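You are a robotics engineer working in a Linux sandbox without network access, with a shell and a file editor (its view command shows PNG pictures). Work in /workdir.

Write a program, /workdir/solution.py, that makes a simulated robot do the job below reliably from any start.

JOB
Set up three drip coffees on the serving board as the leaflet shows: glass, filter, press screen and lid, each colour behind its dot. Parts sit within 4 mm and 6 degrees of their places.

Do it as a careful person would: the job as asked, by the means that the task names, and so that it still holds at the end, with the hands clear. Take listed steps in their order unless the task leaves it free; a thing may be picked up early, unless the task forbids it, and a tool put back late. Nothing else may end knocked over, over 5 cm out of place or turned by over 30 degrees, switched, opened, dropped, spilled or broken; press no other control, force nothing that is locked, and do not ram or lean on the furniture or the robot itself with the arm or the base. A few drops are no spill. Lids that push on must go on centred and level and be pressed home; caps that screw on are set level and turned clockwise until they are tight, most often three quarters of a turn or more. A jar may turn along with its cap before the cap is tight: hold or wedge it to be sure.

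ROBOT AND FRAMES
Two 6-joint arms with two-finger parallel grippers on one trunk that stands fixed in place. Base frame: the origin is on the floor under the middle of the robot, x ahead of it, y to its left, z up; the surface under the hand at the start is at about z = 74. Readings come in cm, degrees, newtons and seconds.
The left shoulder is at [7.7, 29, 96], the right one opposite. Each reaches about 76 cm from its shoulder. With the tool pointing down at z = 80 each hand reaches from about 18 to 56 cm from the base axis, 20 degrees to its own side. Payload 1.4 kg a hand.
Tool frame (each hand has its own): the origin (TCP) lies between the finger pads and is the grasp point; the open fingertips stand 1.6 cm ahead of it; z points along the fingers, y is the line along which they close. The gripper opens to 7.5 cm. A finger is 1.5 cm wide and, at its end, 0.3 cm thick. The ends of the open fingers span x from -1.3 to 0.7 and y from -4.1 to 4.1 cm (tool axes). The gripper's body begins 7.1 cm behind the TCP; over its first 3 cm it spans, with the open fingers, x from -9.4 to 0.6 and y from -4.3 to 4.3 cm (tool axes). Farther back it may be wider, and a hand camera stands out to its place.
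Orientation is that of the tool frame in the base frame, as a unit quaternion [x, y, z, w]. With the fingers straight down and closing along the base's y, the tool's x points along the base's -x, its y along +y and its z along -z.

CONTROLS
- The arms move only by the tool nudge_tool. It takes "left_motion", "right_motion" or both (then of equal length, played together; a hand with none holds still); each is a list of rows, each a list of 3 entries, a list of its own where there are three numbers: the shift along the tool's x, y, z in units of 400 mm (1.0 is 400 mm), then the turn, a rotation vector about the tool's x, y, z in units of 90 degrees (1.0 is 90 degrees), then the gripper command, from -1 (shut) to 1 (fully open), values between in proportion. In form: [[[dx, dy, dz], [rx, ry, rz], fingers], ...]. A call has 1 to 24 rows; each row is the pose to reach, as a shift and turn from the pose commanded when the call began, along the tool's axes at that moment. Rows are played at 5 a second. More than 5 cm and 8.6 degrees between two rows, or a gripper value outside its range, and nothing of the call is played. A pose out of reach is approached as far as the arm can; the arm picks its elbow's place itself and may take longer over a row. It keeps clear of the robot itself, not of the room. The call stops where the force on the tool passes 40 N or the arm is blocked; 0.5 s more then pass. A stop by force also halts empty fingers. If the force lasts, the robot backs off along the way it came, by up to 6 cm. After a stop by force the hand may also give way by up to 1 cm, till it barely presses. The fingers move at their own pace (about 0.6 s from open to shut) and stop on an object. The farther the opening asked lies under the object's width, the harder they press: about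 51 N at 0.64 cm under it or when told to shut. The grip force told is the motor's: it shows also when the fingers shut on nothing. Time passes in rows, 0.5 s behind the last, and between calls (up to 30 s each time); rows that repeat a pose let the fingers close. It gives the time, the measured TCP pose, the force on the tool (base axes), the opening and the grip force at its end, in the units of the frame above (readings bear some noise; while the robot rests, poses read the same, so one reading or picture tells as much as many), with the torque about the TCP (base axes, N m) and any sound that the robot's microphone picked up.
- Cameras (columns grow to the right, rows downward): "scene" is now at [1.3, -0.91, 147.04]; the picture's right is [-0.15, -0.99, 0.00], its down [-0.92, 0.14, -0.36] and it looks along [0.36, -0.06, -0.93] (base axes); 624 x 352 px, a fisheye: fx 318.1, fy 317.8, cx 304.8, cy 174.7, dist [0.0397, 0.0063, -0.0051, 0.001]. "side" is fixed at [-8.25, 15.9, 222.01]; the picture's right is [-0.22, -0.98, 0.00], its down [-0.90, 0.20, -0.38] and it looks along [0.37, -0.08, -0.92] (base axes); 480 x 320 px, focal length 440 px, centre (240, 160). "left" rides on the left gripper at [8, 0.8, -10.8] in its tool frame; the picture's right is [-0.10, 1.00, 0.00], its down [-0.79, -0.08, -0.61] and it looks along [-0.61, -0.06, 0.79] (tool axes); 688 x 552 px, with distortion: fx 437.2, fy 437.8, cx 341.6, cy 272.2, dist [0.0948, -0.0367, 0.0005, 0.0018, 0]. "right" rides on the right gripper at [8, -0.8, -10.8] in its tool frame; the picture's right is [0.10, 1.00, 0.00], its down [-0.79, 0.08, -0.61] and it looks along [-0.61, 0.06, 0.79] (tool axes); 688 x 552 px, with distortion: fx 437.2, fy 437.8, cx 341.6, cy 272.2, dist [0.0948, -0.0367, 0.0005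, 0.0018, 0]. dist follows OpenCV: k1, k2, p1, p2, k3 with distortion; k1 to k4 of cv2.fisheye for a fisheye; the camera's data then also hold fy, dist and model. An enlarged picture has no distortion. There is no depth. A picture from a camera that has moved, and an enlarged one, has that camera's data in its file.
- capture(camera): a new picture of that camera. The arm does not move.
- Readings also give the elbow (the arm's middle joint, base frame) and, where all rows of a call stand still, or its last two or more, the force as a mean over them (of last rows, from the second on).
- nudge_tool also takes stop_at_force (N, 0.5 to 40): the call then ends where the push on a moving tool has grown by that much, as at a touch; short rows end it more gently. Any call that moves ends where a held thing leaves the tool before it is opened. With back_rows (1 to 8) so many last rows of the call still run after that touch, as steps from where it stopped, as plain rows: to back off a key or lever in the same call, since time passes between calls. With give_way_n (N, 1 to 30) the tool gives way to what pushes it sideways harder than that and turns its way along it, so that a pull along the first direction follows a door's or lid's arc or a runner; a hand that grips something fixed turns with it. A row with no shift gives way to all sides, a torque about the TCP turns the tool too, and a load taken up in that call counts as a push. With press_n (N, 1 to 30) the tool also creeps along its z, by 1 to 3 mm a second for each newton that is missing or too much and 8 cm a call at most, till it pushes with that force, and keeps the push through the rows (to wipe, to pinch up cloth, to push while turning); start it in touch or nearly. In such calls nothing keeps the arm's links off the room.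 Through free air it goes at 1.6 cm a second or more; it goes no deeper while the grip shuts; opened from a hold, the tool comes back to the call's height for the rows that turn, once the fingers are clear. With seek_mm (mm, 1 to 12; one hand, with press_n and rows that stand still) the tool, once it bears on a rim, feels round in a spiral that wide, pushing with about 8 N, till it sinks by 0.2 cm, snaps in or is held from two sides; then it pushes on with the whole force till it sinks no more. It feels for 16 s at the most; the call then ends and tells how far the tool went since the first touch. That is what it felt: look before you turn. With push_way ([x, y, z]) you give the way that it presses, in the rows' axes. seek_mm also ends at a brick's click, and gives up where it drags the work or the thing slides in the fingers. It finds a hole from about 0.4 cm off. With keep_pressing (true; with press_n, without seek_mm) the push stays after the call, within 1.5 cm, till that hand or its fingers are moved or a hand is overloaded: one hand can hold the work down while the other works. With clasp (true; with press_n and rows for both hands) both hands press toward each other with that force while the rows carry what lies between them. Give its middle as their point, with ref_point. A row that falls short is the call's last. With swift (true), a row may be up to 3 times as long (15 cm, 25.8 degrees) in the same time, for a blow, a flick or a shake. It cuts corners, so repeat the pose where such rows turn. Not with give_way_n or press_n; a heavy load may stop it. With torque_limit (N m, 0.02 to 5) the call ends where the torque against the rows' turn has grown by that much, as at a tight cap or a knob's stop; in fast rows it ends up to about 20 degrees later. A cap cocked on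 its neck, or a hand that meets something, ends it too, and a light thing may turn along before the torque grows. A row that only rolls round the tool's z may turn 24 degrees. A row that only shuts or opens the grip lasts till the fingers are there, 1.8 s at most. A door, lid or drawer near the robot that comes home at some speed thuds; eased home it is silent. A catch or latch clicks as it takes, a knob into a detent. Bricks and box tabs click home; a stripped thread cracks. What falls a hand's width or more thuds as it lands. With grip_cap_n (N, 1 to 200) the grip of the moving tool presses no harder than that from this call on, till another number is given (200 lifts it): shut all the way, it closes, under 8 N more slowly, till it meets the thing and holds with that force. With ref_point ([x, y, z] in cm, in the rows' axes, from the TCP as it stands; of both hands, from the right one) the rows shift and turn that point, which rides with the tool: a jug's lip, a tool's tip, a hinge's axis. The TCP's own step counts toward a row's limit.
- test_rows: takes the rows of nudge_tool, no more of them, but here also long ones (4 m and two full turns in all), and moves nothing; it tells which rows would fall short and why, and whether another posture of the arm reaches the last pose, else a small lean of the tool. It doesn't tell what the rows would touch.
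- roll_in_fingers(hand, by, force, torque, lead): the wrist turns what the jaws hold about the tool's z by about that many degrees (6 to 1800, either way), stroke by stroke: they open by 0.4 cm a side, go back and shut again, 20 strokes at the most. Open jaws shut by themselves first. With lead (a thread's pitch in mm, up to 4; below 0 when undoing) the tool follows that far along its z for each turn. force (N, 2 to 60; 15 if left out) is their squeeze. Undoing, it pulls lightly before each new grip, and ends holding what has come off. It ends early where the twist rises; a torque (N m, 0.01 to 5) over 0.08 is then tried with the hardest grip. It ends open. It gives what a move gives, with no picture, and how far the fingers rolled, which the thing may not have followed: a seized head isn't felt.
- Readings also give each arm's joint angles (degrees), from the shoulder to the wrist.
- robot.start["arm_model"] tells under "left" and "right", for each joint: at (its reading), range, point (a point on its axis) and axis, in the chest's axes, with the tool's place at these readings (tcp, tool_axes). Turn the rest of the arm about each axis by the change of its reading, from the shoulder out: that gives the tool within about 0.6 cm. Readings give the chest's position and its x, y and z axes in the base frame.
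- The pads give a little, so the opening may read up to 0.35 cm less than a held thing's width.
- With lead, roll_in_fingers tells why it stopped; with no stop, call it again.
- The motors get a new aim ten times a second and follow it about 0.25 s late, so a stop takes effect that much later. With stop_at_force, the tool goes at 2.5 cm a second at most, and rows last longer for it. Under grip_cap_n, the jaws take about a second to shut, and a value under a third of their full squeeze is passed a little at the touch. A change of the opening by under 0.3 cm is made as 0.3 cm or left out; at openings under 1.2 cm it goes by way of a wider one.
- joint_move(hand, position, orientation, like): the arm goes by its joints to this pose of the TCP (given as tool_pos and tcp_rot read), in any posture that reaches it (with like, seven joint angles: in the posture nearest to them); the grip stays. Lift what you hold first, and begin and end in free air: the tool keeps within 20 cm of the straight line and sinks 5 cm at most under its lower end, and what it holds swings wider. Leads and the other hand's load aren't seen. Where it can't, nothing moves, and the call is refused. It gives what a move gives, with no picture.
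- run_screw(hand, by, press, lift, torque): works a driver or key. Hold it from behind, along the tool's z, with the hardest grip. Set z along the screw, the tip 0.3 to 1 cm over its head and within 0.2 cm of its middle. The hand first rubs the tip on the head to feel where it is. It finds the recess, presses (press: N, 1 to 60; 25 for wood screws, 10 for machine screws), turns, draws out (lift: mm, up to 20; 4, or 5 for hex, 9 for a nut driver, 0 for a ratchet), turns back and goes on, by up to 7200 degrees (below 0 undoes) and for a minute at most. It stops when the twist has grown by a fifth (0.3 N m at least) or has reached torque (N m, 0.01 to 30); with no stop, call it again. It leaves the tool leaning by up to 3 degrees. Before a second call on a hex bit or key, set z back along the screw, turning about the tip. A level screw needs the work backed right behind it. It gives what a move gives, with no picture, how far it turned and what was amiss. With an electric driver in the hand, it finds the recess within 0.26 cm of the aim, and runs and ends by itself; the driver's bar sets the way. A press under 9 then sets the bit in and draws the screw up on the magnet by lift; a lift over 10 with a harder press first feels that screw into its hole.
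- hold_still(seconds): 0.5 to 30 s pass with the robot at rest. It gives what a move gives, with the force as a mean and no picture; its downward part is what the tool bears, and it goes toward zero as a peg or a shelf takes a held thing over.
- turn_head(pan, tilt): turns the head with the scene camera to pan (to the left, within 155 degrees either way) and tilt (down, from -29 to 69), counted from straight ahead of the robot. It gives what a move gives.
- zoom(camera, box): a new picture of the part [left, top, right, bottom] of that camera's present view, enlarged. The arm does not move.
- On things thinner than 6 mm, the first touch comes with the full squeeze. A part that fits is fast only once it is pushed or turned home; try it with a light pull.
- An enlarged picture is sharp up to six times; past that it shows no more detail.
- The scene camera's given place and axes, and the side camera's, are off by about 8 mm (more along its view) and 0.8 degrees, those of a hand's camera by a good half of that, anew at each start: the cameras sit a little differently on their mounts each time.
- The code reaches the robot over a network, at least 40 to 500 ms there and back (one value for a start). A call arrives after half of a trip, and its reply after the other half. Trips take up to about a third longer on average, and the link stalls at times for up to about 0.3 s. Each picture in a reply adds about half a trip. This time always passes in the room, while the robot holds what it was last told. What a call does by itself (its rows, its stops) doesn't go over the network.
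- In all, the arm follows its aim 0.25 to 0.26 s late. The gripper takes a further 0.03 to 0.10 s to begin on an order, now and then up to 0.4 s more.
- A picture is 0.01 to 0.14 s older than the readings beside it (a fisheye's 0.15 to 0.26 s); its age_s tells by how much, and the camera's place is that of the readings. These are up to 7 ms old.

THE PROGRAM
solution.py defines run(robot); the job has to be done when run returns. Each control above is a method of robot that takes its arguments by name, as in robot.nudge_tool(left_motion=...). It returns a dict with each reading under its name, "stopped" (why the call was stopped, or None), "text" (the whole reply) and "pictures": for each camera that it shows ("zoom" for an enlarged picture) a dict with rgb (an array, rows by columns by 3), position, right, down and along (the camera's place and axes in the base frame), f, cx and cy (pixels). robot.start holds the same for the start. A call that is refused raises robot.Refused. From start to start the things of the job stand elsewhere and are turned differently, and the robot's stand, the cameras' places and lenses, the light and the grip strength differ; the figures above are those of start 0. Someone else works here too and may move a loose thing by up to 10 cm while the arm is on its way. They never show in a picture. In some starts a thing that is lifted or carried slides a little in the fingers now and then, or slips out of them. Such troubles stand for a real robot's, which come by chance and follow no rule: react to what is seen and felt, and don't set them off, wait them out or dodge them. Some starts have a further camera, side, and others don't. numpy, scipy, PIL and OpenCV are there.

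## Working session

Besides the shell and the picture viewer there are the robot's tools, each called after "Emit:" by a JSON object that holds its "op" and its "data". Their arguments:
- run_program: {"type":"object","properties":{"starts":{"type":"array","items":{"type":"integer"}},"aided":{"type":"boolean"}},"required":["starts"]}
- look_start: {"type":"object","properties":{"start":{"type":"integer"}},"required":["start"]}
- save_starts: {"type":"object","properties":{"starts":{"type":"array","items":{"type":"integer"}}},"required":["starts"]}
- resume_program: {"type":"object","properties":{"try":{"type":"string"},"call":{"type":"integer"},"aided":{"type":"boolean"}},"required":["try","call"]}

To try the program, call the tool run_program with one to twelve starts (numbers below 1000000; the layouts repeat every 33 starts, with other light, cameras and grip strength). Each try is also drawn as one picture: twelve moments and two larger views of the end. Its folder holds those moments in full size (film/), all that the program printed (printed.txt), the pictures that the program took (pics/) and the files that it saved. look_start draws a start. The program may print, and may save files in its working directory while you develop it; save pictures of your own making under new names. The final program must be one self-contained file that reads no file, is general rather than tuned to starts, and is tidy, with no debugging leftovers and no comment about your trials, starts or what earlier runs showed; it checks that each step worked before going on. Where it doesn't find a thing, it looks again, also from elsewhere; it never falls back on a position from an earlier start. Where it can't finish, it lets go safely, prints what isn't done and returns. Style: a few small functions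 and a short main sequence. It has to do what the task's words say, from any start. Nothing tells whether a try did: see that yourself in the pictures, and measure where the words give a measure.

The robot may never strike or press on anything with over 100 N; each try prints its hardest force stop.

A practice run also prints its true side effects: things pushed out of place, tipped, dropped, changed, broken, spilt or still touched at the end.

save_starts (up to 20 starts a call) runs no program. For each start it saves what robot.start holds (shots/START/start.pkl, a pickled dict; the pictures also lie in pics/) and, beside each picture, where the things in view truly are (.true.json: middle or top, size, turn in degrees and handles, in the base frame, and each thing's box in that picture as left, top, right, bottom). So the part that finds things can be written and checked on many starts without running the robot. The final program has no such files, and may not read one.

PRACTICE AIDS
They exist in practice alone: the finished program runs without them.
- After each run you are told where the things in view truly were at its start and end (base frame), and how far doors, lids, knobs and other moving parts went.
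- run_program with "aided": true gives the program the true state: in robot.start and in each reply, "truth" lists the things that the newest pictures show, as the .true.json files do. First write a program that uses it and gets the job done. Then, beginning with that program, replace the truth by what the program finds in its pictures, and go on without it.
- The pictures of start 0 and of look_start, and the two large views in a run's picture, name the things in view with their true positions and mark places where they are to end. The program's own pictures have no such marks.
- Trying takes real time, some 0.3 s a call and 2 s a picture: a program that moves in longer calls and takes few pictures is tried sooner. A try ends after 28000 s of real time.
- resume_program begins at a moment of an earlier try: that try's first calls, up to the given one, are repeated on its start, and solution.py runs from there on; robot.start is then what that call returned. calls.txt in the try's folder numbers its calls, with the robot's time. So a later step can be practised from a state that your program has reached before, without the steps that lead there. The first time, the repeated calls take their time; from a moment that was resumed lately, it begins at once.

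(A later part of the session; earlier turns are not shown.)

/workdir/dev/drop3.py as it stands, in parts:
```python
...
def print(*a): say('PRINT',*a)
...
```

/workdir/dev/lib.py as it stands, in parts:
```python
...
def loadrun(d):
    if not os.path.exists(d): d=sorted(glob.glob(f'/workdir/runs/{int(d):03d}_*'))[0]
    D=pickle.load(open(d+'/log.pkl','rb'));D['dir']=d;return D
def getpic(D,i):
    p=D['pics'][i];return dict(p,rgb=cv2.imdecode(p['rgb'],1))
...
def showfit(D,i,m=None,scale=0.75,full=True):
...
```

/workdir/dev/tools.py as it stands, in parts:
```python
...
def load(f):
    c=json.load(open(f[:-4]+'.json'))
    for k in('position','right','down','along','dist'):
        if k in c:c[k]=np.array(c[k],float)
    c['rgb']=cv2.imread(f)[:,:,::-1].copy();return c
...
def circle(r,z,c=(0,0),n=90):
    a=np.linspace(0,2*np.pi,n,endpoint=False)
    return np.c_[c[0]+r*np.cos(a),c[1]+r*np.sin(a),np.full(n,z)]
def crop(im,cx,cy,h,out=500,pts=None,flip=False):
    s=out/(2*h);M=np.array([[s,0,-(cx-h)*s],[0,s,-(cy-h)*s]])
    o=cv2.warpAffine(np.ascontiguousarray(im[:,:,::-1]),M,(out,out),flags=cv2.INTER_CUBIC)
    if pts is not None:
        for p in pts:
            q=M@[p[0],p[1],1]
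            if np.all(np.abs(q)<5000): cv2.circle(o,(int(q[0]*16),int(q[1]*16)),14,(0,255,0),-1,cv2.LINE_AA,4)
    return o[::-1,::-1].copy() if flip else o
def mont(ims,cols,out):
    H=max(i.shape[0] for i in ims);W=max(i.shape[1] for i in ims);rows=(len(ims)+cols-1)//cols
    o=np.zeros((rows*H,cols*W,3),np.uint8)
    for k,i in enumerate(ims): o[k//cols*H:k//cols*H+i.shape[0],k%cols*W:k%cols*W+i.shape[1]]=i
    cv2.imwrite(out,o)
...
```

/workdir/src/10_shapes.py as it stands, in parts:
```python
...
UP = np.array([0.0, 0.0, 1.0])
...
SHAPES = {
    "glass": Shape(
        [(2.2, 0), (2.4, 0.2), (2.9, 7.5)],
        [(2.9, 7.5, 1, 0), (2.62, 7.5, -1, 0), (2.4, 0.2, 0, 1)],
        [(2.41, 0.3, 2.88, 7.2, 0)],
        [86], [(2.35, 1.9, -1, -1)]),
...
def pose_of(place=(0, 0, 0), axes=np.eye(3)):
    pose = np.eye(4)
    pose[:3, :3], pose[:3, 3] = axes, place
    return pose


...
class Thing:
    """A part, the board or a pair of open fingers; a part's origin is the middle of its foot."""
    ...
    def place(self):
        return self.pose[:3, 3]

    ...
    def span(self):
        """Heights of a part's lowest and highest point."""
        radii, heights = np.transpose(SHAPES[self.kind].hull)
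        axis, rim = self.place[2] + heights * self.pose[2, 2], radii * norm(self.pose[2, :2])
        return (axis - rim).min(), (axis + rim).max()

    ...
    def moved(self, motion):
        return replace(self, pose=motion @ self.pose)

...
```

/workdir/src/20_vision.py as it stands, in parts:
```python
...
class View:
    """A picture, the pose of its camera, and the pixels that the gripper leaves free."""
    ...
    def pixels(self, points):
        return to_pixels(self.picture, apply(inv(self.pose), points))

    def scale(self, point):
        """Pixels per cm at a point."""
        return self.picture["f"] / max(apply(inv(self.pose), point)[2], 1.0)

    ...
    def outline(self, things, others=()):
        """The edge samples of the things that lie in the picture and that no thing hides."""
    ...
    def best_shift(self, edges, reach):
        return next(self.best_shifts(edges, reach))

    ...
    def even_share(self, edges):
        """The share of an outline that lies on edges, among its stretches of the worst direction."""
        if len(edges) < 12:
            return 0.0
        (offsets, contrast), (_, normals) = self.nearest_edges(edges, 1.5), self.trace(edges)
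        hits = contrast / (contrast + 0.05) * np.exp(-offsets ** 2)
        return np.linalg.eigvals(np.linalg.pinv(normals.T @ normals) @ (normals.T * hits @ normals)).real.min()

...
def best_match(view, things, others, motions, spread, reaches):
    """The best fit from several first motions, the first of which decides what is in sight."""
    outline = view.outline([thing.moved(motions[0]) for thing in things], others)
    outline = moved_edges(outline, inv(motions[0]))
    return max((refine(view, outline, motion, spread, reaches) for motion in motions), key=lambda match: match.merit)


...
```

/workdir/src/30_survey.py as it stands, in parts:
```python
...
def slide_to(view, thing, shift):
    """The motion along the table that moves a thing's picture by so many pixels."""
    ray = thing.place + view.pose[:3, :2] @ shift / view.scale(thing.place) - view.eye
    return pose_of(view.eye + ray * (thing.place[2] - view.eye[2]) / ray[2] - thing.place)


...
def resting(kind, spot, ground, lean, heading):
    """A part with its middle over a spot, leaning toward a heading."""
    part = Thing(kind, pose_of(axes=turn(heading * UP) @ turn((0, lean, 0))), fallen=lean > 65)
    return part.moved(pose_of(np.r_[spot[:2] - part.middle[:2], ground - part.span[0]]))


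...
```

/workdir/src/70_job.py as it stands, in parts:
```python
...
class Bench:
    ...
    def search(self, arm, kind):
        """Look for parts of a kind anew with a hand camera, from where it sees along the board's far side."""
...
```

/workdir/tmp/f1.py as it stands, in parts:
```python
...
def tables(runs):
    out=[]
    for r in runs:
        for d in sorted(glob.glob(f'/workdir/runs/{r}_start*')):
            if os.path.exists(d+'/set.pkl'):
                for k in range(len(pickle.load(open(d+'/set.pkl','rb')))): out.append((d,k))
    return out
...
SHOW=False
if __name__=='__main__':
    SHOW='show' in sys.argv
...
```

```bash
cd /workdir; cat > tmp/g4.py <<'E'
import sys,re,glob
for d in sorted(glob.glob(f'runs/{sys.argv[1]}_start*'),key=lambda d:int(d.split('start')[1])):
    if len(sys.argv)>2 and d.split('start')[1] not in sys.argv[2:]: continue
    print('=====',d);last=None;out=[];lt=None
    for l in open(d+'/out.txt'):
        l=l.strip()
        if l.startswith('TRUTH'):
            t=re.sub(r"[' {}]","",l[6:]).replace('set()','-')
            k=sorted(re.findall(r'\(.*?\)',t))
            if k!=lt and (k or lt): out.append('\n  T'+''.join(k))
            lt=k
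        elif l.startswith('PRINT DROP'): out.append('DROP'+l.split()[2][0]+l.split()[3]+'/'+l.split()[4])
        elif l.startswith('PRINT Looking'):
            m=l[21:]
            if m[0]=='D': continue
            out.append('!'+m.replace('the ','').replace(' is found within reach','').replace('is not where it was','lost')[:38])
        elif l.startswith('SURVEY'):
            f=re.findall(r"\('(\w)\w+', array\(\[(.*?)\]\), (\d+)\)",l);miss=re.search(r'missing \[(.*?)\] off',l).group(1).count('(')
            out.append('S'+(f'-{miss}' if miss else '')+''.join(f"<{a}{','.join(str(round(float(x))) for x in b.split(',')[:2])}@{c}>" for a,b,c in f))
        elif l.startswith('TAKE'): out.append('t'+l.split()[1][0]+('F' if 'FALLEN' in l else ''))
        elif l.startswith('SETDOWN'): out.append('sd'+l.split('lean ')[1].split()[0])
        elif l.startswith('placed'): out.append('ok')
    print(' '.join(out))
E
python3 tmp/g4.py 056
```

```text
===== runs/056_start0
S tl DROPg9/16 
  T(glass,36.5,3.3,76.6) S<g41,4@86> tl DROPg8/20 
  T(glass,36.5,3.3,76.6)(glass,40.5,29.8,76.6) S<g41,4@86><g42,26@86> tl DROPg13/15 
  T(glass,36.5,3.3,76.6)(glass,40.5,29.8,76.6)(glass,49.1,-4.3,80.0) S<g50,-5@0><g42,26@86><g41,4@86> tl ok trF sd6 
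  T(glass,30.7,-1.3,76.6)(glass,40.5,29.8,76.6) S-1<g42,26@86> tlF sd16 
  T(glass,27.5,0.4,76.6)(glass,36.6,-8.2,76.6) S-2 !no glass. S-2 !no glass. S-2 !no glass. S-1<g35,-6@86> trF sd6 
  T(glass,27.5,0.4,76.6) S-1 tl ok !no glass. S-1 !no glass. S-1 !no glass. S-1 !no glass. S-1 !no glass. S-1 !no glass. S-1 !no glass.
===== runs/056_start2
S tl DROPg5/19 S tl DROPg4/17 S tl DROPg6/16 
  T(glass,18.4,15.1,76.6) S-1 tl ok tl ok !no glass. S-1 !no glass. S-1 !no glass. S-1 !no glass. S-1 !no glass. S-1 !no glass. S-1 !no glass.
===== runs/056_start4
S tr DROPg3/16 S tr DROPg12/15 
  T(glass,43.8,-2.8,80.0) S<g43,-3@0> tl DROPg7/9 
  T(glass,46.4,10.3,80.0) S<g46,10@0> tr ok tl ok tl ok 
  T S tl DROPf13/26 
  T(filter,46.1,26.3,77.3) S<f48,26@103> tl DROPf14/16 S<f48,25@103><f50,7@103> tl DROPf22/23 
  T(filter,47.2,28.9,77.3)(filter,47.5,47.4,77.3) S<f47,50@103><f48,27@103><f50,7@103> tlF sd13 
  T(filter,47.5,47.4,77.3) S-1<f47,51@103> tr ok tlF sd13 
  T S<f50,8@103> tr !glass lost. sd0 S<f50,8@103> tr !glass lost. sd0 S<f50,7@103> tl ok !no filter. 
  T(filter,44.3,5.7,79.1) S<f44,6@0> tl ok 
  T S
===== runs/056_start6
S tr DROPg7/14 
  T(glass,34.6,-2.6,76.6) S<g38,-1@86> tr DROPg5/18 S<g38,-1@86> tr DROPg6/15 
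  T(glass,35.0,-4.9,76.6)(glass,50.5,58.4,76.6) S<g38,-3@86><g51,55@86> tl !glass lost. S<g38,-3@86><g51,55@87> tr !fingers did not get round glass. S<g38,-3@86><g51,55@86> tl ok tlF !fingers did not get round glass. S<g38,-3@86><g51,55@87> tlF sd7 
  T(glass,35.0,-4.9,76.6) S<g38,-3@86> tl ok tlF !fingers did not get round glass. S<g38,-3@86> tlF sd4 
  T S tl ok S tl DROPf20/26 S-1 tl DROPf15/17 
  T(filter,49.7,0.9,79.1)(filter,50.7,16.1,77.3)(glass,48.8,-6.8,78.8) S<f49,1@0><f53,17@103><g48,-3@86> trF sd16 
  T(filter,49.7,0.9,79.1)(filter,50.7,16.1,77.3) S<f49,1@0><f53,17@103> tl !glass cannot be made out in fingers. sd0 
  T(filter,49.6,1.4,79.1)(filter,50.7,16.1,77.3)(glass,34.0,0.7,76.6) S<f49,2@0><f53,17@103><g31,4@86> !glass lost. S<f49,2@0><f53,17@103><g31,4@86> tlF !glass lost. 
  T(filter,49.6,1.4,79.1)(filter,50.7,16.1,77.3)(glass,33.8,0.5,76.6) S<f49,2@0><f53,17@103><g31,3@86> trF !fingers did not get round glass.
===== runs/056_start8
S tr DROPg7/14 S tl !glass lost. S tl DROPg12/15 
  T(glass,49.4,-0.1,80.0) S<g50,1@1> tl DROPg6/8 
  T(glass,48.5,8.6,80.0) S<g48,9@0> tr ok tl ok tl ok 
  T S tl DROPf13/16 
  T(filter,49.1,7.0,84.2) S<f50,10@103> tl DROPf13/26 
  T(filter,45.4,22.4,77.3)(filter,49.1,7.0,84.2) S<f48,23@103><f50,10@103> tl DROPf9/14 
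  T(filter,19.1,27.6,77.3)(filter,49.1,7.0,84.2) S-1<f44,19@103><f50,10@103> tlF !filter lost. S-2<f50,10@103> !no filter. S-2<f50,10@103> !no filter. S-1<f50,10@102><f44,19@103> tlF !filter lost.
===== runs/056_start10
S tr DROPg11/16 
  T(glass,48.4,-14.2,78.8) S-1 tl DROPg5/15 
  T(glass,48.4,-14.2,78.8)(glass,61.8,2.0,76.6) S-1<g58,2@86> tl DROPg5/19 S-1<g58,2@86> tr !board lost. sd0 
  T(glass,50.0,-23.1,78.6)(glass,61.8,2.0,76.6) S<g57,3@86><g48,-20@86> tr !glass lost. S<g57,3@86><g48,-20@86> tr ok trF sd16 
  T(glass,61.8,2.0,76.6) S<g58,2@86> tr ok tlF sd86 
  T(glass,35.8,-4.5,76.6) S-1 !no glass. S-1 !no glass. S-1 !no glass. S-1 !no glass. S-1 !no glass. S-1 !no glass.
===== runs/056_start11
S tl DROPg12/20 
  T(glass,46.9,12.4,80.0) S<g48,12@1> tl DROPg6/10 
  T(glass,52.1,1.2,78.9) S-1 tl DROPg12/15 
  T(glass,34.9,7.3,76.6)(glass,52.0,1.3,78.9) S-1<g39,6@86> tl ok tlF sd6 
  T(glass,18.8,8.4,76.6) S-1 tl ok !no glass. S-1 !no glass. S-1 !no glass. S-1 !no glass. S-1 !no glass. S-1 !no glass. S-1 !no glass.
===== runs/056_start13
S tr DROPg9/16 
  T(glass,46.9,-5.5,80.0) S<g47,-4@0> tr DROPg5/7 
  T(glass,46.9,-15.3,80.0) S<g47,-14@0> tl DROPg8/20 
  T(glass,42.6,17.8,76.6)(glass,46.9,-15.3,80.0) S<g47,-14@0><g43,16@86> tl !board lost. sd0 S<g48,-14@0><g43,15@86> tr !board lost. sd0 S<g48,-14@0><g43,15@86> tr !board lost. sd0 S<g47,-14@0><g43,15@86> tr !board lost. sd0
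===== runs/056_start14
S tr DROPg4/17 
  T(glass,37.6,2.9,76.6) S-1 tr DROPg16/20 
  T(glass,37.0,2.3,76.6)(glass,44.9,-9.1,80.0) S<g45,-9@0><g34,5@87> tl DROPg3/7 
  T(glass,37.0,2.3,76.6)(glass,46.3,-5.0,80.0) S<g46,-5@0><g34,5@87> tr ok tl ok trF sd17 
  T S tl ok S tl DROPf6/25 S tl DROPf9/16 
  T(filter,50.2,10.9,77.5) S<f47,9@103> tl !filter lost. S<f47,9@103> tl DROPf3/16 S<f48,9@104> tl ok tl ok !no filter. S<f50,-19@0><f48,9@104> tr ok tlF !filter has another colour. S<f48,9@104> !no filter. S<f47,9@103> tlF !filter lost. S<f47,9@103> !no filter. S<f48,9@104> !no filter. S<f48,9@104> !no filter. S<f48,9@103> !no filter.
===== runs/056_start16
S tr !glass lost. S tr DROPg13/20 
  T(glass,46.1,-9.1,78.8) S<g45,-6@86> tl DROPg9/11 
  T(glass,45.8,20.5,76.6)(glass,46.2,-9.1,78.8) S<g46,17@87><g45,-6@86> tl DROPg5/7 S<g46,17@87><g45,-6@86> tl ok tlF sd3 
  T(glass,46.2,-9.1,78.8) S<g45,-6@86> tr ok trF sd16 
  T S tl ok S tl DROPf16/27 
  T(filter,53.5,10.5,77.9) S<f52,9@103> tl DROPf14/19 
  T(filter,52.8,11.9,77.4)(filter,58.0,6.5,77.5) S-2 tl DROPf9/15 
  T(filter,43.8,10.6,77.9)(filter,52.8,11.9,77.4)(filter,58.0,6.5,77.5) S-2<f42,9@103> tlF !filter lost. 
  T(filter,43.8,10.6,77.9)(filter,52.8,11.9,77.4)(filter,58.1,6.4,77.5) S-1<f42,9@103><f51,10@102> tlF !filter lost. S-1<f42,8@103><f51,10@102> tlF !filter lost. S-1<f42,9@103><f51,11@102> tlF !filter has another colour.
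===== runs/056_start17
S tr DROPg4/12 S tl DROPg5/9 
  T(glass,47.8,5.9,80.0) S<g48,7@0> tl DROPg3/8 
  T(glass,48.7,8.6,80.0) S<g49,10@0> tr ok tl ok tl ok 
  T S tl DROPf10/20 
  T(filter,38.4,34.9,77.3) S<f38,38@103> tl DROPf17/19 
  T(filter,38.4,34.9,77.3)(filter,50.7,22.6,79.1) S<f50,24@0><f38,38@103> tl DROPf6/7 
  T(filter,38.1,34.9,77.3) S-1<f37,39@103> tlF !fingers did not get round filter. !left arm did not get there (out of rea 
  T(filter,38.1,35.0,77.3) S-1<f37,39@103> tlF !fingers did not get round filter. !left arm did not get there (out of rea
===== runs/056_start18
S tr DROPg3/18 S tr DROPg10/16 
  T(glass,50.2,-5.4,80.0) S<g50,-7@0> tl DROPg3/7 
  T(glass,50.3,-3.5,80.0) S<g50,-5@0> tl ok tl ok tl sd0 
  T S tr ok S tl DROPf8/17 S<f54,13@102> tl DROPf10/13 
  T(filter,0.8,32.6,3.3)(filter,56.4,16.1,77.4) S-1<f54,13@102> tl sd0 S-1<f54,13@102> tr DROPf8/17 S-1<f53,14@103> tr ok tlF !filter lost. S-1<f54,13@102> tlF !filter lost. !left arm did not get there (out of rea 
  T(filter,0.8,32.6,3.3) S-1 tl ok !no filter. S-1 !no filter. S-1 !no filter. S-1 !no filter. S-1 !no filter. S-1 !no filter. S-1 !no filter.
```

```bash
cd /workdir; f(){ grep -vE "seen_at|find_board|genexpr|TRUTH" $1/out.txt | cut -c1-135; }; f runs/056_start0 | grep -m1 -B1 -A20 "FALLEN" | grep -v "err \["; echo; f runs/056_start11 | grep -m1 -B1 -A20 "FALLEN" | grep -v "err \["; echo;  f runs/056_start13 | grep -m1 -B8 "board is not where"
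```

```text
EXAMINE glass 86 to -167 -> 86 to -167
TAKE right glass  [40.88  3.92 76.39] FALLEN 86 to -167 tilt 40 head 13
 83 t258 r rows 2 [33.12  2.5  86.35] F [ 1.1  0.6 -0.2] gap 7.49 0.1   
      fit150 sight glass share 0.68 m 0.67 [-1.11  1.47 -0.71] [ 2.4  2.6 -0.4]
 85 t262 r rows 8 [35.24  4.34 79.07] F [-1.4 -2.4  3.1] gap 7.49 0.1   
      fit151 sight glass share 0.68 m 0.67 [ 0.13  0.09 -0.09] [-0.   0.4  0.1]
 87 t264 r rows 4 [35.28  4.19 77.86] F [-2.1 -2.   0.6] gap 7.49 0.0   
 88 t265 r rows 2 [35.45  4.32 77.84] F [-1.7 -1.8  0.7] gap 7.49 0.1   
        settle take 2 [-0.02  0.02  0.03] 
 89 t268 r rows 5 [35.44  4.37 77.8 ] F [-1.1  0.1  0. ] gap 5.19 19.5   
 90 t269 r rows 3 [35.29  4.08 80.5 ] F [-0.3  0.  -3. ] gap 5.19 20.2   
SETDOWN [33.75 -6.7  74.34] lean 6 tilt 40 head -51 y -141
 91 t270 r rows 4 [35.29  4.08 84.45] F [ 0.4 -0.5 -2.6] gap 5.19 19.9   
 92 t276 r rows 24 [32.96 -5.98 83.88] F [ 1.4  1.5 -1.9] gap 5.19 19.5   
 93 t277 r rows 1 [32.98 -6.57 83.83] F [ 1.8  2.5 -2.3] gap 5.19 19.9   
 94 t279 r rows 7 [33.08 -6.53 80.3 ] F [-1.2 -0.8 -0.6] gap 5.19 19.3   
 95 t281 r rows 5 [33.1  -6.62 80.31] F [ 0.8  2.1 -0.9] gap 7.49 0.1   
 96 t282 r rows 4 [33.14 -6.57 84.74] F [ 0.2  0.8 -1.1] gap 7.49 0.0   
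 97 t288 r rows 24 [ 29.11 -25.96  95.43] F [2.9 0.2 2.1] gap 7.49 0.0   
 98 t291 r rows 12 [ 21.14 -47.55  99.14] F [0.5 0.  0.3] gap 7.49 0.0   

 93 t247 l rows 22 [21.15 47.99 98.07] F [-1.7 -3.5 -3.5] gap 7.51 0.0   
TAKE left glass  [39.48  6.5  76.4 ] FALLEN 86 to 169 tilt 40 head -11
 98 t252 l rows 19 [31.14  7.88 84.77] F [-1.5  2.4  0.2] gap 7.51 0.0   
      fit150 sight glass share 0.71 m 0.71 [-0.01  0.18 -0.36] [-0.1  0.  -0. ]
100 t255 l rows 8 [34.45  7.57 78.35] F [-1.  -0.6  3.8] gap 7.51 0.0   
      fit151 sight glass share 0.68 m 0.68 [ 0.06  0.04 -0.12] [0.1 0.2 0.3]
102 t257 l rows 4 [34.46  7.4  76.98] F [-2.   1.9  1.2] gap 7.51 0.1   
103 t258 l rows 2 [34.46  7.58 76.76] F [ 0.6 -1.8 -0.7] gap 7.51 0.0   
        settle take 2 [ 0.   -0.    0.05] 
104 t261 l rows 5 [34.46  7.57 76.76] F [0.3 0.7 0.6] gap 5.22 17.2   
105 t262 l rows 3 [34.18  7.67 79.62] F [ 1.5  0.  -4.4] gap 5.22 17.5   
SETDOWN [33.71 -0.27 74.34] lean 6 tilt 40 head 43 y -47
106 t264 l rows 4 [34.12  7.81 83.53] F [ 0.8 -0.4 -3.5] gap 5.22 17.0   
107 t269 l rows 24 [32.97 -0.38 82.77] F [-2.1  7.6  0.2] gap 5.22 18.1   
108 t270 l rows 2 [32.77 -0.18 82.73] F [-0.8  0.8 -1.3] gap 5.22 17.1   
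109 t272 l rows 7 [32.93 -0.22 78.99] F [-2.6  4.1  0.1] gap 5.22 17.4   
110 t274 l rows 5 [32.95 -0.25 79.09] F [-1.1  3.5  1.9] gap 7.51 0.0   
111 t275 l rows 4 [32.95 -0.19 83.49] F [-0.1 -1.2 -1.5] gap 7.51 0.0   
112 t280 l rows 24 [28.08 22.74 94.15] F [ 3.7 -1.9  0.4] gap 7.51 0.0   
113 t284 l rows 13 [21.04 47.96 97.83] F [ 0.6 -0.2  1.2] gap 7.51 0.1   

 64 t195 l rows 5 [55.05 14.38 79.26] F [-1.2  0.5  0. ] gap 5.53 17.3   
 65 t196 l rows 3 [54.84 14.45 81.87] F [ 2.1 -0.6 -3.4] gap 5.53 16.9   
PUT [ 50.08 -17.13  75.25] head -47
 66 t200 l rows 16 [ 48.16 -15.06  92.99] F [-3.8  5.6 -3.1] gap 5.53 17.2   
      fit126 watch_hold glass share 0.44 m 0.44 [-0.02  0.05  0.  ] [-0.4  0.   0.3]
      fit127 watch_hold glass share 0.44 m 0.44 [-0.02  0.05  0.01] [-0.3  0.   0.3]
      fit128 watch_hold glass share 0.44 m 0.44 [-0.02  0.05  0.01] [-0.3  0.   0.3]
      fit129 sight board share 0.00 m 0.00 [0. 0. 0.] [0. 0. 0.]
PRINT Looking again: the board is not where it was.
```

```bash
cd /workdir; python3 - <<'E'
exec(open('/workdir/dev/lib.py').read())
ims=[]
for d,i in (('056_start0',151),('056_start11',151),('056_start13',129)):
    D=loadrun('runs/'+d);ims.append(cv2.resize(showfit(D,i),(400,320)))
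for d,c in (('056_start0',(27.5,0.4,76.6)),('056_start10',(35.8,-4.5,76.6)),('056_start2',(18.4,15.1,76.6))):
    D=loadrun('runs/'+d);S=pickle.load(open('runs/'+d+'/set.pkl','rb'));s=S[-1]
    v=View(getpic(D,s['pics'][0]),s['poses'][0]);im=v.picture['rgb'][:,:,::-1].copy();cv2.circle(im,tuple(v.pixels(np.array(c)).astype(int)),45,(0,0,255),1);ims.append(cv2.resize(im,(400,400),interpolation=cv2.INTER_AREA))
cv2.imwrite('tmp/m.png',np.vstack([np.hstack(ims[:3]),np.hstack(ims[3:])]))
E
```

```text
(no output)
```

View /workdir/tmp/m.png

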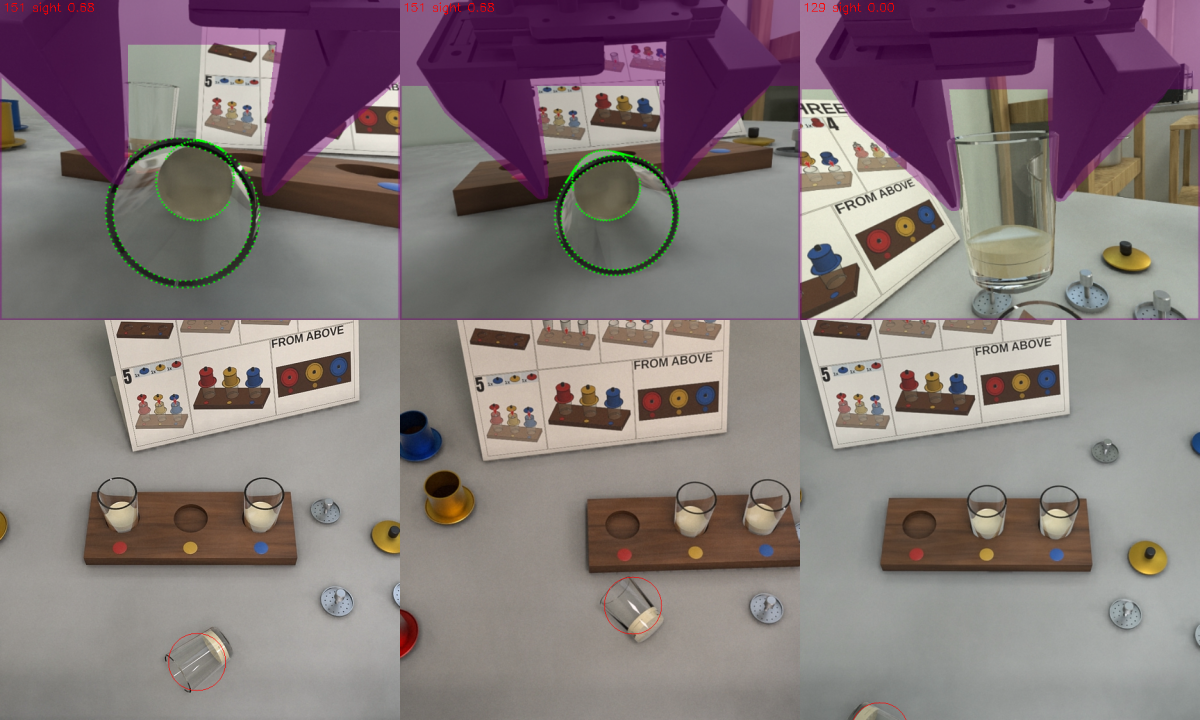

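```bash
cd /workdir; sed -n '90,99p' runs/056_start0/calls.txt; cat > solution.py <<'E'
import cv2, numpy as np
from scipy.spatial.transform import Rotation
def run(robot):
    ims=[];h='right';last=robot.start
    def snap():
        z=robot.zoom(camera='scene',box=[262,190,382,310]);r=robot.capture(camera=h)
        print([(t['centre'],t.get('size')) for t in z['truth'] if 'glass' in t['name'] and t['centre'][0]<42],r[h+'_tool_pos'],r[h+'_finger_gap'])
        ims.append(np.vstack([cv2.resize(z['pictures']['zoom']['rgb'],(300,300)),cv2.resize(r['pictures'][h]['rgb'][::-1,::-1],(300,240))]))
    snap();R=Rotation.from_quat(last[h+'_tcp_rot']).as_matrix()
    robot.nudge_tool(**{h+'_motion':[[[0,0,0],[0,0,0],1.0]]*5});snap()
    robot.nudge_tool(**{h+'_motion':[[(R.T@[0,0,z/40]).tolist(),[0,0,0],1.0] for z in(1.5,3,4.05,4.5)]});snap()
    robot.nudge_tool(**{h+'_motion':[[(R.T@[0,0,z/40]).tolist(),[0,0,0],1.0] for z in(1.5,3)]});snap()
    cv2.imwrite('steps.png',np.hstack(ims)[:,:,::-1])
E
```

```text
90 268.9 s nudge_tool
91 270.4 s nudge_tool
92 275.9 s nudge_tool
93 276.9 s nudge_tool
94 279.0 s nudge_tool
95 280.9 s nudge_tool
96 282.4 s nudge_tool
97 287.9 s nudge_tool
98 291.0 s nudge_tool
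99 292.3 s turn_head
```

Emit:
{"op": "resume_program", "data": {"try": "056_start0", "call": 94, "aided": true}}

```text
start 0: the program crashed; ended at 280 s after 2 calls; force stops 0; side effects: phin glass0 is still touched; picture: runs/057_start0/film.png
truly, at the start (base frame, cm): coffee glass middle [36.7, 24.5, 77.8], turned -119.0 degrees; coffee filter middle [35.4, 45.9, 76.9], turned -73.0 degrees; press screen middle [36.7, -19.1, 75.6], turned -100.0 degrees; filter lid middle [35.6, -41.8, 75.4], turned -109.0 degrees; coffee glass middle [51.3, 23.3, 77.8], turned -103.0 degrees; coffee filter middle [48.8, 34.5, 76.9], turned 29.0 degrees; press screen middle [52.2, -19.3, 75.6], turned -115.0 degrees; filter lid middle [47.3, -28.7, 75.4], turned -28.0 degrees; coffee glass middle [38.0, 35.3, 77.8], turned -88.0 degrees; coffee filter middle [62.2, 49.6, 76.9], turned -113.0 degrees; press screen middle [37.4, -29.6, 75.6], turned -26.0 degrees; filter lid middle [47.8, -46.4, 75.4], turned -99.0 degrees; serving board middle [48.7, 2.0, 75.1], turned -90.0 degrees
truly, at the end (base frame, cm): coffee glass middle [34.5, -6.9, 80.0], turned -127.0 degrees; coffee filter middle [35.4, 45.9, 76.9], turned -73.0 degrees; press screen middle [36.7, -19.1, 75.6], turned -100.0 degrees; filter lid middle [35.6, -41.8, 75.4], turned -109.0 degrees; coffee glass middle [49.7, 12.5, 79.0], turned -162.0 degrees; coffee filter middle [48.8, 34.5, 76.9], turned 29.0 degrees; press screen middle [52.2, -19.3, 75.6], turned -115.0 degrees; filter lid middle [47.3, -28.7, 75.4], turned -28.0 degrees; coffee glass middle [40.5, 29.8, 76.6], turned -164.0 degrees; coffee filter middle [62.2, 49.6, 76.9], turned -113.0 degrees; press screen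 middle [37.4, -29.6, 75.6], turned -26.0 degrees; filter lid middle [47.8, -46.4, 75.4], turned -99.0 degrees; serving board middle [48.7, 2.0, 75.1], turned -90.0 degrees; leaflet middle [79.6, -5.4, 87.3], turned -73.0 degrees
Traceback (most recent call last):
  File "solution.py", line 9, in run
    snap();R=Rotation.from_quat(last[h+'_tcp_rot']).as_matrix()
    ~~~~^^
  File "solution.py", line 7, in snap
    print([(t['centre'],t.get('size')) for t in z['truth'] if 'glass' in t['name'] and t['centre'][0]<42],r[h+'_tool_pos'],r[h+'_finger_gap'])
                                                                                                          ~^^^^^^^^^^^^^^^
KeyError: 'right_tool_pos'
```

```bash
cd /workdir; cat > solution.py <<'E'
import cv2, numpy as np
from scipy.spatial.transform import Rotation
def run(robot):
    last=robot.start;h=min(('left','right'),key=lambda h:last[h+'_tool_pos'][2])
    def snap(r):
        z=robot.zoom(camera='scene',box=[222,150,422,350])
        print([t['centre'] for t in z['truth'] if 'glass' in t['name'] and t['centre'][0]<38],r[h+'_tool_pos'],r[h+'_ft_force'],r[h+'_finger_gap'],r.get('stopped'))
    snap(last);R=Rotation.from_quat(last[h+'_tcp_rot']).as_matrix()
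    def go(zs,g,**k): snap(robot.nudge_tool(**{h+'_motion':[[(R.T@[0,0,z/40]).tolist(),[0,0,0],g] for z in zs]},**k))
    go(-0.3*np.arange(1,14),-1.0,stop_at_force=6)
    go(-0.3*np.arange(1,6),-1.0,stop_at_force=6)
    go([0]*5,1.0);go((1.5,3,4.05,4.5),1.0)
E
```

```text
(no output)
```

Emit:
{"op": "resume_program", "data": {"try": "056_start0", "call": 94, "aided": true}}

```text
start 0: the program ran to its end; ended at 288 s after 9 calls; force stops 0; side effects: none; picture: runs/058_start0/film.png
truly, at the start (base frame, cm): coffee glass middle [36.7, 24.5, 77.8], turned -119.0 degrees; coffee filter middle [35.4, 45.9, 76.9], turned -73.0 degrees; press screen middle [36.7, -19.1, 75.6], turned -100.0 degrees; filter lid middle [35.6, -41.8, 75.4], turned -109.0 degrees; coffee glass middle [51.3, 23.3, 77.8], turned -103.0 degrees; coffee filter middle [48.8, 34.5, 76.9], turned 29.0 degrees; press screen middle [52.2, -19.3, 75.6], turned -115.0 degrees; filter lid middle [47.3, -28.7, 75.4], turned -28.0 degrees; coffee glass middle [38.0, 35.3, 77.8], turned -88.0 degrees; coffee filter middle [62.2, 49.6, 76.9], turned -113.0 degrees; press screen middle [37.4, -29.6, 75.6], turned -26.0 degrees; filter lid middle [47.8, -46.4, 75.4], turned -99.0 degrees; serving board middle [48.7, 2.0, 75.1], turned -90.0 degrees
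truly, at the end (base frame, cm): coffee glass middle [34.7, -7.1, 77.8], turned -127.0 degrees; coffee filter middle [35.4, 45.9, 76.9], turned -73.0 degrees; press screen middle [36.7, -19.1, 75.6], turned -100.0 degrees; filter lid middle [35.6, -41.8, 75.4], turned -109.0 degrees; coffee glass middle [49.7, 12.5, 79.0], turned -162.0 degrees; coffee filter middle [48.8, 34.5, 76.9], turned 29.0 degrees; press screen middle [52.2, -19.3, 75.6], turned -115.0 degrees; filter lid middle [47.3, -28.7, 75.4], turned -28.0 degrees; coffee glass middle [40.5, 29.8, 76.6], turned -164.0 degrees; coffee filter middle [62.2, 49.6, 76.9], turned -113.0 degrees; press screen middle [37.4, -29.6, 75.6], turned -26.0 degrees; filter lid middle [47.8, -46.4, 75.4], turned -99.0 degrees; serving board middle [48.7, 2.0, 75.1], turned -90.0 degrees; leaflet middle [79.6, -5.4, 87.3], turned -73.0 degrees
[[34.5, -6.9, 80.0]] [33.11, -6.52, 80.29] [-0.4, -0.4, 0.0] 5.19 None
[[34.7, -7.2, 77.9]] [33.27, -6.8, 78.19] [-0.3, 1.9, -1.6] 5.19 stopped in row 11 (right hand): the force on the tool changed by as much as was asked; the commanded pose now lies on the row's line, as far along as the tool got
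[[34.8, -7.2, 77.9]] [33.36, -6.75, 78.17] [0.6, 1.8, -1.1] 5.19 stopped in row 2 (right hand): the force on the tool changed by as much as was asked; the commanded pose now lies on the row's line, as far along as the tool got
[[34.7, -7.1, 77.8]] [33.31, -6.68, 78.12] [0.9, 2.0, -2.0] 7.49 None
[[34.7, -7.1, 77.8]] [33.4, -6.73, 82.48] [0.0, 0.0, -1.6] 7.49 None
```

Emit:
{"op": "resume_program", "data": {"try": "056_start11", "call": 109, "aided": true}}

```text
start 11: the program ran to its end; ended at 278 s after 9 calls; force stops 0; side effects: none; picture: runs/059_start11/film.png
truly, at the start (base frame, cm): coffee glass middle [46.4, 24.0, 77.8], turned -102.0 degrees; coffee filter middle [34.0, 46.2, 76.9], turned -66.0 degrees; press screen middle [32.8, -11.8, 75.6], turned -76.0 degrees; filter lid middle [42.3, -42.5, 75.4], turned 0.0 degrees; coffee glass middle [59.8, 21.3, 77.8], turned -76.0 degrees; coffee filter middle [59.2, 33.0, 76.9], turned -59.0 degrees; press screen middle [46.3, -21.8, 75.6], turned 67.0 degrees; filter lid middle [55.1, -23.7, 75.4], turned 108.0 degrees; coffee glass middle [45.2, 32.7, 77.8], turned -84.0 degrees; coffee filter middle [52.1, 47.1, 76.9], turned -62.0 degrees; press screen middle [42.0, -31.7, 75.6], turned -54.0 degrees; filter lid middle [53.8, -39.6, 75.4], turned -97.0 degrees; serving board middle [48.7, 2.0, 75.1], turned -90.0 degrees; leaflet middle [73.3, -9.2, 87.3], turned -94.0 degrees
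truly, at the end (base frame, cm): coffee glass middle [32.7, -0.3, 77.8], turned 178.0 degrees; coffee filter middle [34.0, 46.2, 76.9], turned -66.0 degrees; press screen middle [32.8, -11.8, 75.6], turned -76.0 degrees; filter lid middle [42.3, -42.5, 75.4], turned 0.0 degrees; coffee glass middle [49.8, -8.7, 79.0], turned -110.0 degrees; coffee filter middle [59.2, 33.0, 76.9], turned -59.0 degrees; press screen middle [46.3, -21.8, 75.6], turned 67.0 degrees; filter lid middle [55.1, -23.7, 75.4], turned 108.0 degrees; coffee glass middle [18.8, 8.4, 76.6], turned 143.0 degrees; coffee filter middle [52.1, 47.1, 76.9], turned -62.0 degrees; press screen middle [42.0, -31.7, 75.6], turned -54.0 degrees; filter lid middle [53.8, -39.6, 75.4], turned -97.0 degrees; serving board middle [48.7, 2.0, 75.1], turned -90.0 degrees; leaflet middle [73.3, -9.2, 87.3], turned -94.0 degrees
[[32.9, -0.1, 78.0], [18.8, 8.4, 76.6]] [32.9, -0.22, 78.97] [-1.7, 4.2, 0.8] 5.22 None
[[33.0, 0.0, 78.0], [18.8, 8.4, 76.6]] [33.06, -0.13, 78.96] [-0.6, 2.3, -0.6] 5.22 stopped in row 3 (left hand): the force on the tool changed by as much as was asked; the commanded pose now lies on the row's line, as far along as the tool got
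[[33.1, 0.0, 78.0], [18.8, 8.4, 76.6]] [33.1, -0.09, 78.97] [-0.3, -0.5, -0.9] 5.22 stopped in row 2 (left hand): the force on the tool changed by as much as was asked; the commanded pose now lies on the row's line, as far along as the tool got
[[32.7, -0.3, 77.8], [18.8, 8.4, 76.6]] [33.1, -0.18, 78.99] [-0.8, -1.2, 1.0] 7.51 None
[[32.7, -0.3, 77.8], [18.8, 8.4, 76.6]] [33.06, -0.08, 83.38] [0.1, -0.8, -1.5] 7.51 None
```

```bash
cd /workdir; python3 - <<'E'
import re,glob,numpy as np
F=[];M={}
for d in glob.glob('runs/04[67]_*')+glob.glob('runs/05[06]_*'):
    L=open(d+'/out.txt').read().split('\n');prev={}
    for l in L:
        m=re.match(r'\s*\d+ t\d+ (\w) rows (\d+) \[(.*?)\] F \[(.*?)\] gap (\S+)',l)
        if not m: continue
        p=np.array(m[3].split(),float);f=np.array(m[4].split(),float)
        if m[1] in prev:
            q,g=prev[m[1]];u=p-q
            if u[2]<-3 and np.hypot(*u[:2])<4.5 and p[0]<45: F.append(f[2]-g[2])
        prev[m[1]]=p,f
print(len(F),np.percentile(F,[1,10,50,90,99,100]))
E
cat > tmp/h1.py <<'E'
exec(open('/workdir/dev/lib.py').read())
from multiprocessing import Pool
if len(sys.argv)>2: exec(open(sys.argv[2]).read())
def cases(runs):
    out=[]
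    for d in sorted(x for r in runs for x in glob.glob(f'runs/{r}_start*')):
        if not os.path.exists(d+'/set.pkl'): continue
        S=pickle.load(open(d+'/set.pkl','rb'));seen={}
        for k,s in enumerate(S):
            for tr in s['truth']:
                for t in tr or []:
                    kind=t['name'].split()[-1];c=np.array(t['centre'])
                    if kind in('glass','filter') and c[2] not in(77.8,79.0,76.9,85.0,80.0,79.1) and 70<c[2]<82:
                        key=(kind,*np.round(c/2));seen.setdefault(key,[])
                        if k not in [a for a,_ in seen[key]]: seen[key].append((k,c))
        for key,v in seen.items():
            for k,c in ([v[0]] if len(v)<4 else [v[0],v[-3]]): out.append((d,k,key[0],c))
    return out
def load(d,k):
    D=loadrun(d);s=pickle.load(open(d+'/set.pkl','rb'))[k];views=[View(getpic(D,i),p) for i,p in zip(s['pics'],s['poses'])];board=Thing('board',s['board'])
    T={(t['name'].split()[-1],*t['centre']) for tr in s['truth'] for t in tr or []}
    tb=[t for t in T if t[0]=='board'];c=np.array(tb[0][1:]) if tb else np.array([48.7 if board.place[0]<51.2 else 53.7,round((board.place[1]-2)/5)*5+2,0])
    off=(board.place-c)*(1,1,0)
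    Z={('glass',77.8):74,('glass',79.0):75.2,('glass',80.0):76.2,('filter',76.9):74,('filter',85.0):82.1,('screen',75.6):74,('lid',75.4):74}
    known=[board]+[Thing(t[0],pose_of((t[1]+off[0],t[2]+off[1],Z[t[0],t[3]]))) for t in T if (t[0],t[3]) in Z]
    return views,known,off
def one(a):
    d,k,kind,c=a;views,known,off=load(d,k);c=c+off
    v=min(views,key=lambda v:abs(v.pixels(c)/v.free.shape[::-1]-0.5).max());R=[]
    for lean in range(SHAPES[kind].leans[0]-32,SHAPES[kind].leans[0]+33,8):
        W=[]
        for h in range(0,360,10):
            p=resting(kind,c,74,lean,h);p.fallen=True;p=p.moved(pose_of((c-p.middle)*UP));W.append((*v.best_shift(v.outline([p],known)[::2],0.8*v.scale(c)),p))
        for sc,sh,p in sorted(W,key=lambda w:-w[0])[:3]:
            m=best_match(v,[p],known,[slide_to(v,p,sh+n) for n in((0,0),(0,3),(0,-3))],[1,1,0.1,4,4,8],(3,2,1.5,1.5));q=p.moved(m.motion);R.append((m.share,v.even_share(v.outline([q],known)),q))
    s,e,p=max(R,key=lambda r:r[0]+r[1]);tag=f"{d[6:8]}/{d.split('start')[1]}.{k} {s:.2f} {e:.2f} l{p.lean:.0f} g{p.span[0]-74:.1f}"
    im=crop(v.picture['rgb'],*v.pixels(c),6.5*v.scale(c),200,v.pixels(v.outline([p],known)[:,:3])[::3],False);cv2.putText(im,tag,(2,12),0,0.42,(0,0,255),1)
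    return dict(case=a,pose=p.pose,s=s,e=e),im
if __name__=='__main__':
    C=cases(sys.argv[1].split(','))
    with Pool(2) as P: O=P.map(one,C,1)
    pickle.dump([o[0] for o in O],open('tmp/h1.pkl','wb'));print(len(O));mont([o[1] for o in O],8,'/workdir/tmp/m.png')
E
time OMP_NUM_THREADS=1 python3 tmp/h1.py 056
```

```text
281 [-1.92 -0.4   1.1   2.9   5.52 11.1 ]
54
real	0m39.505s
user	1m16.284s
sys	0m0.758s
```

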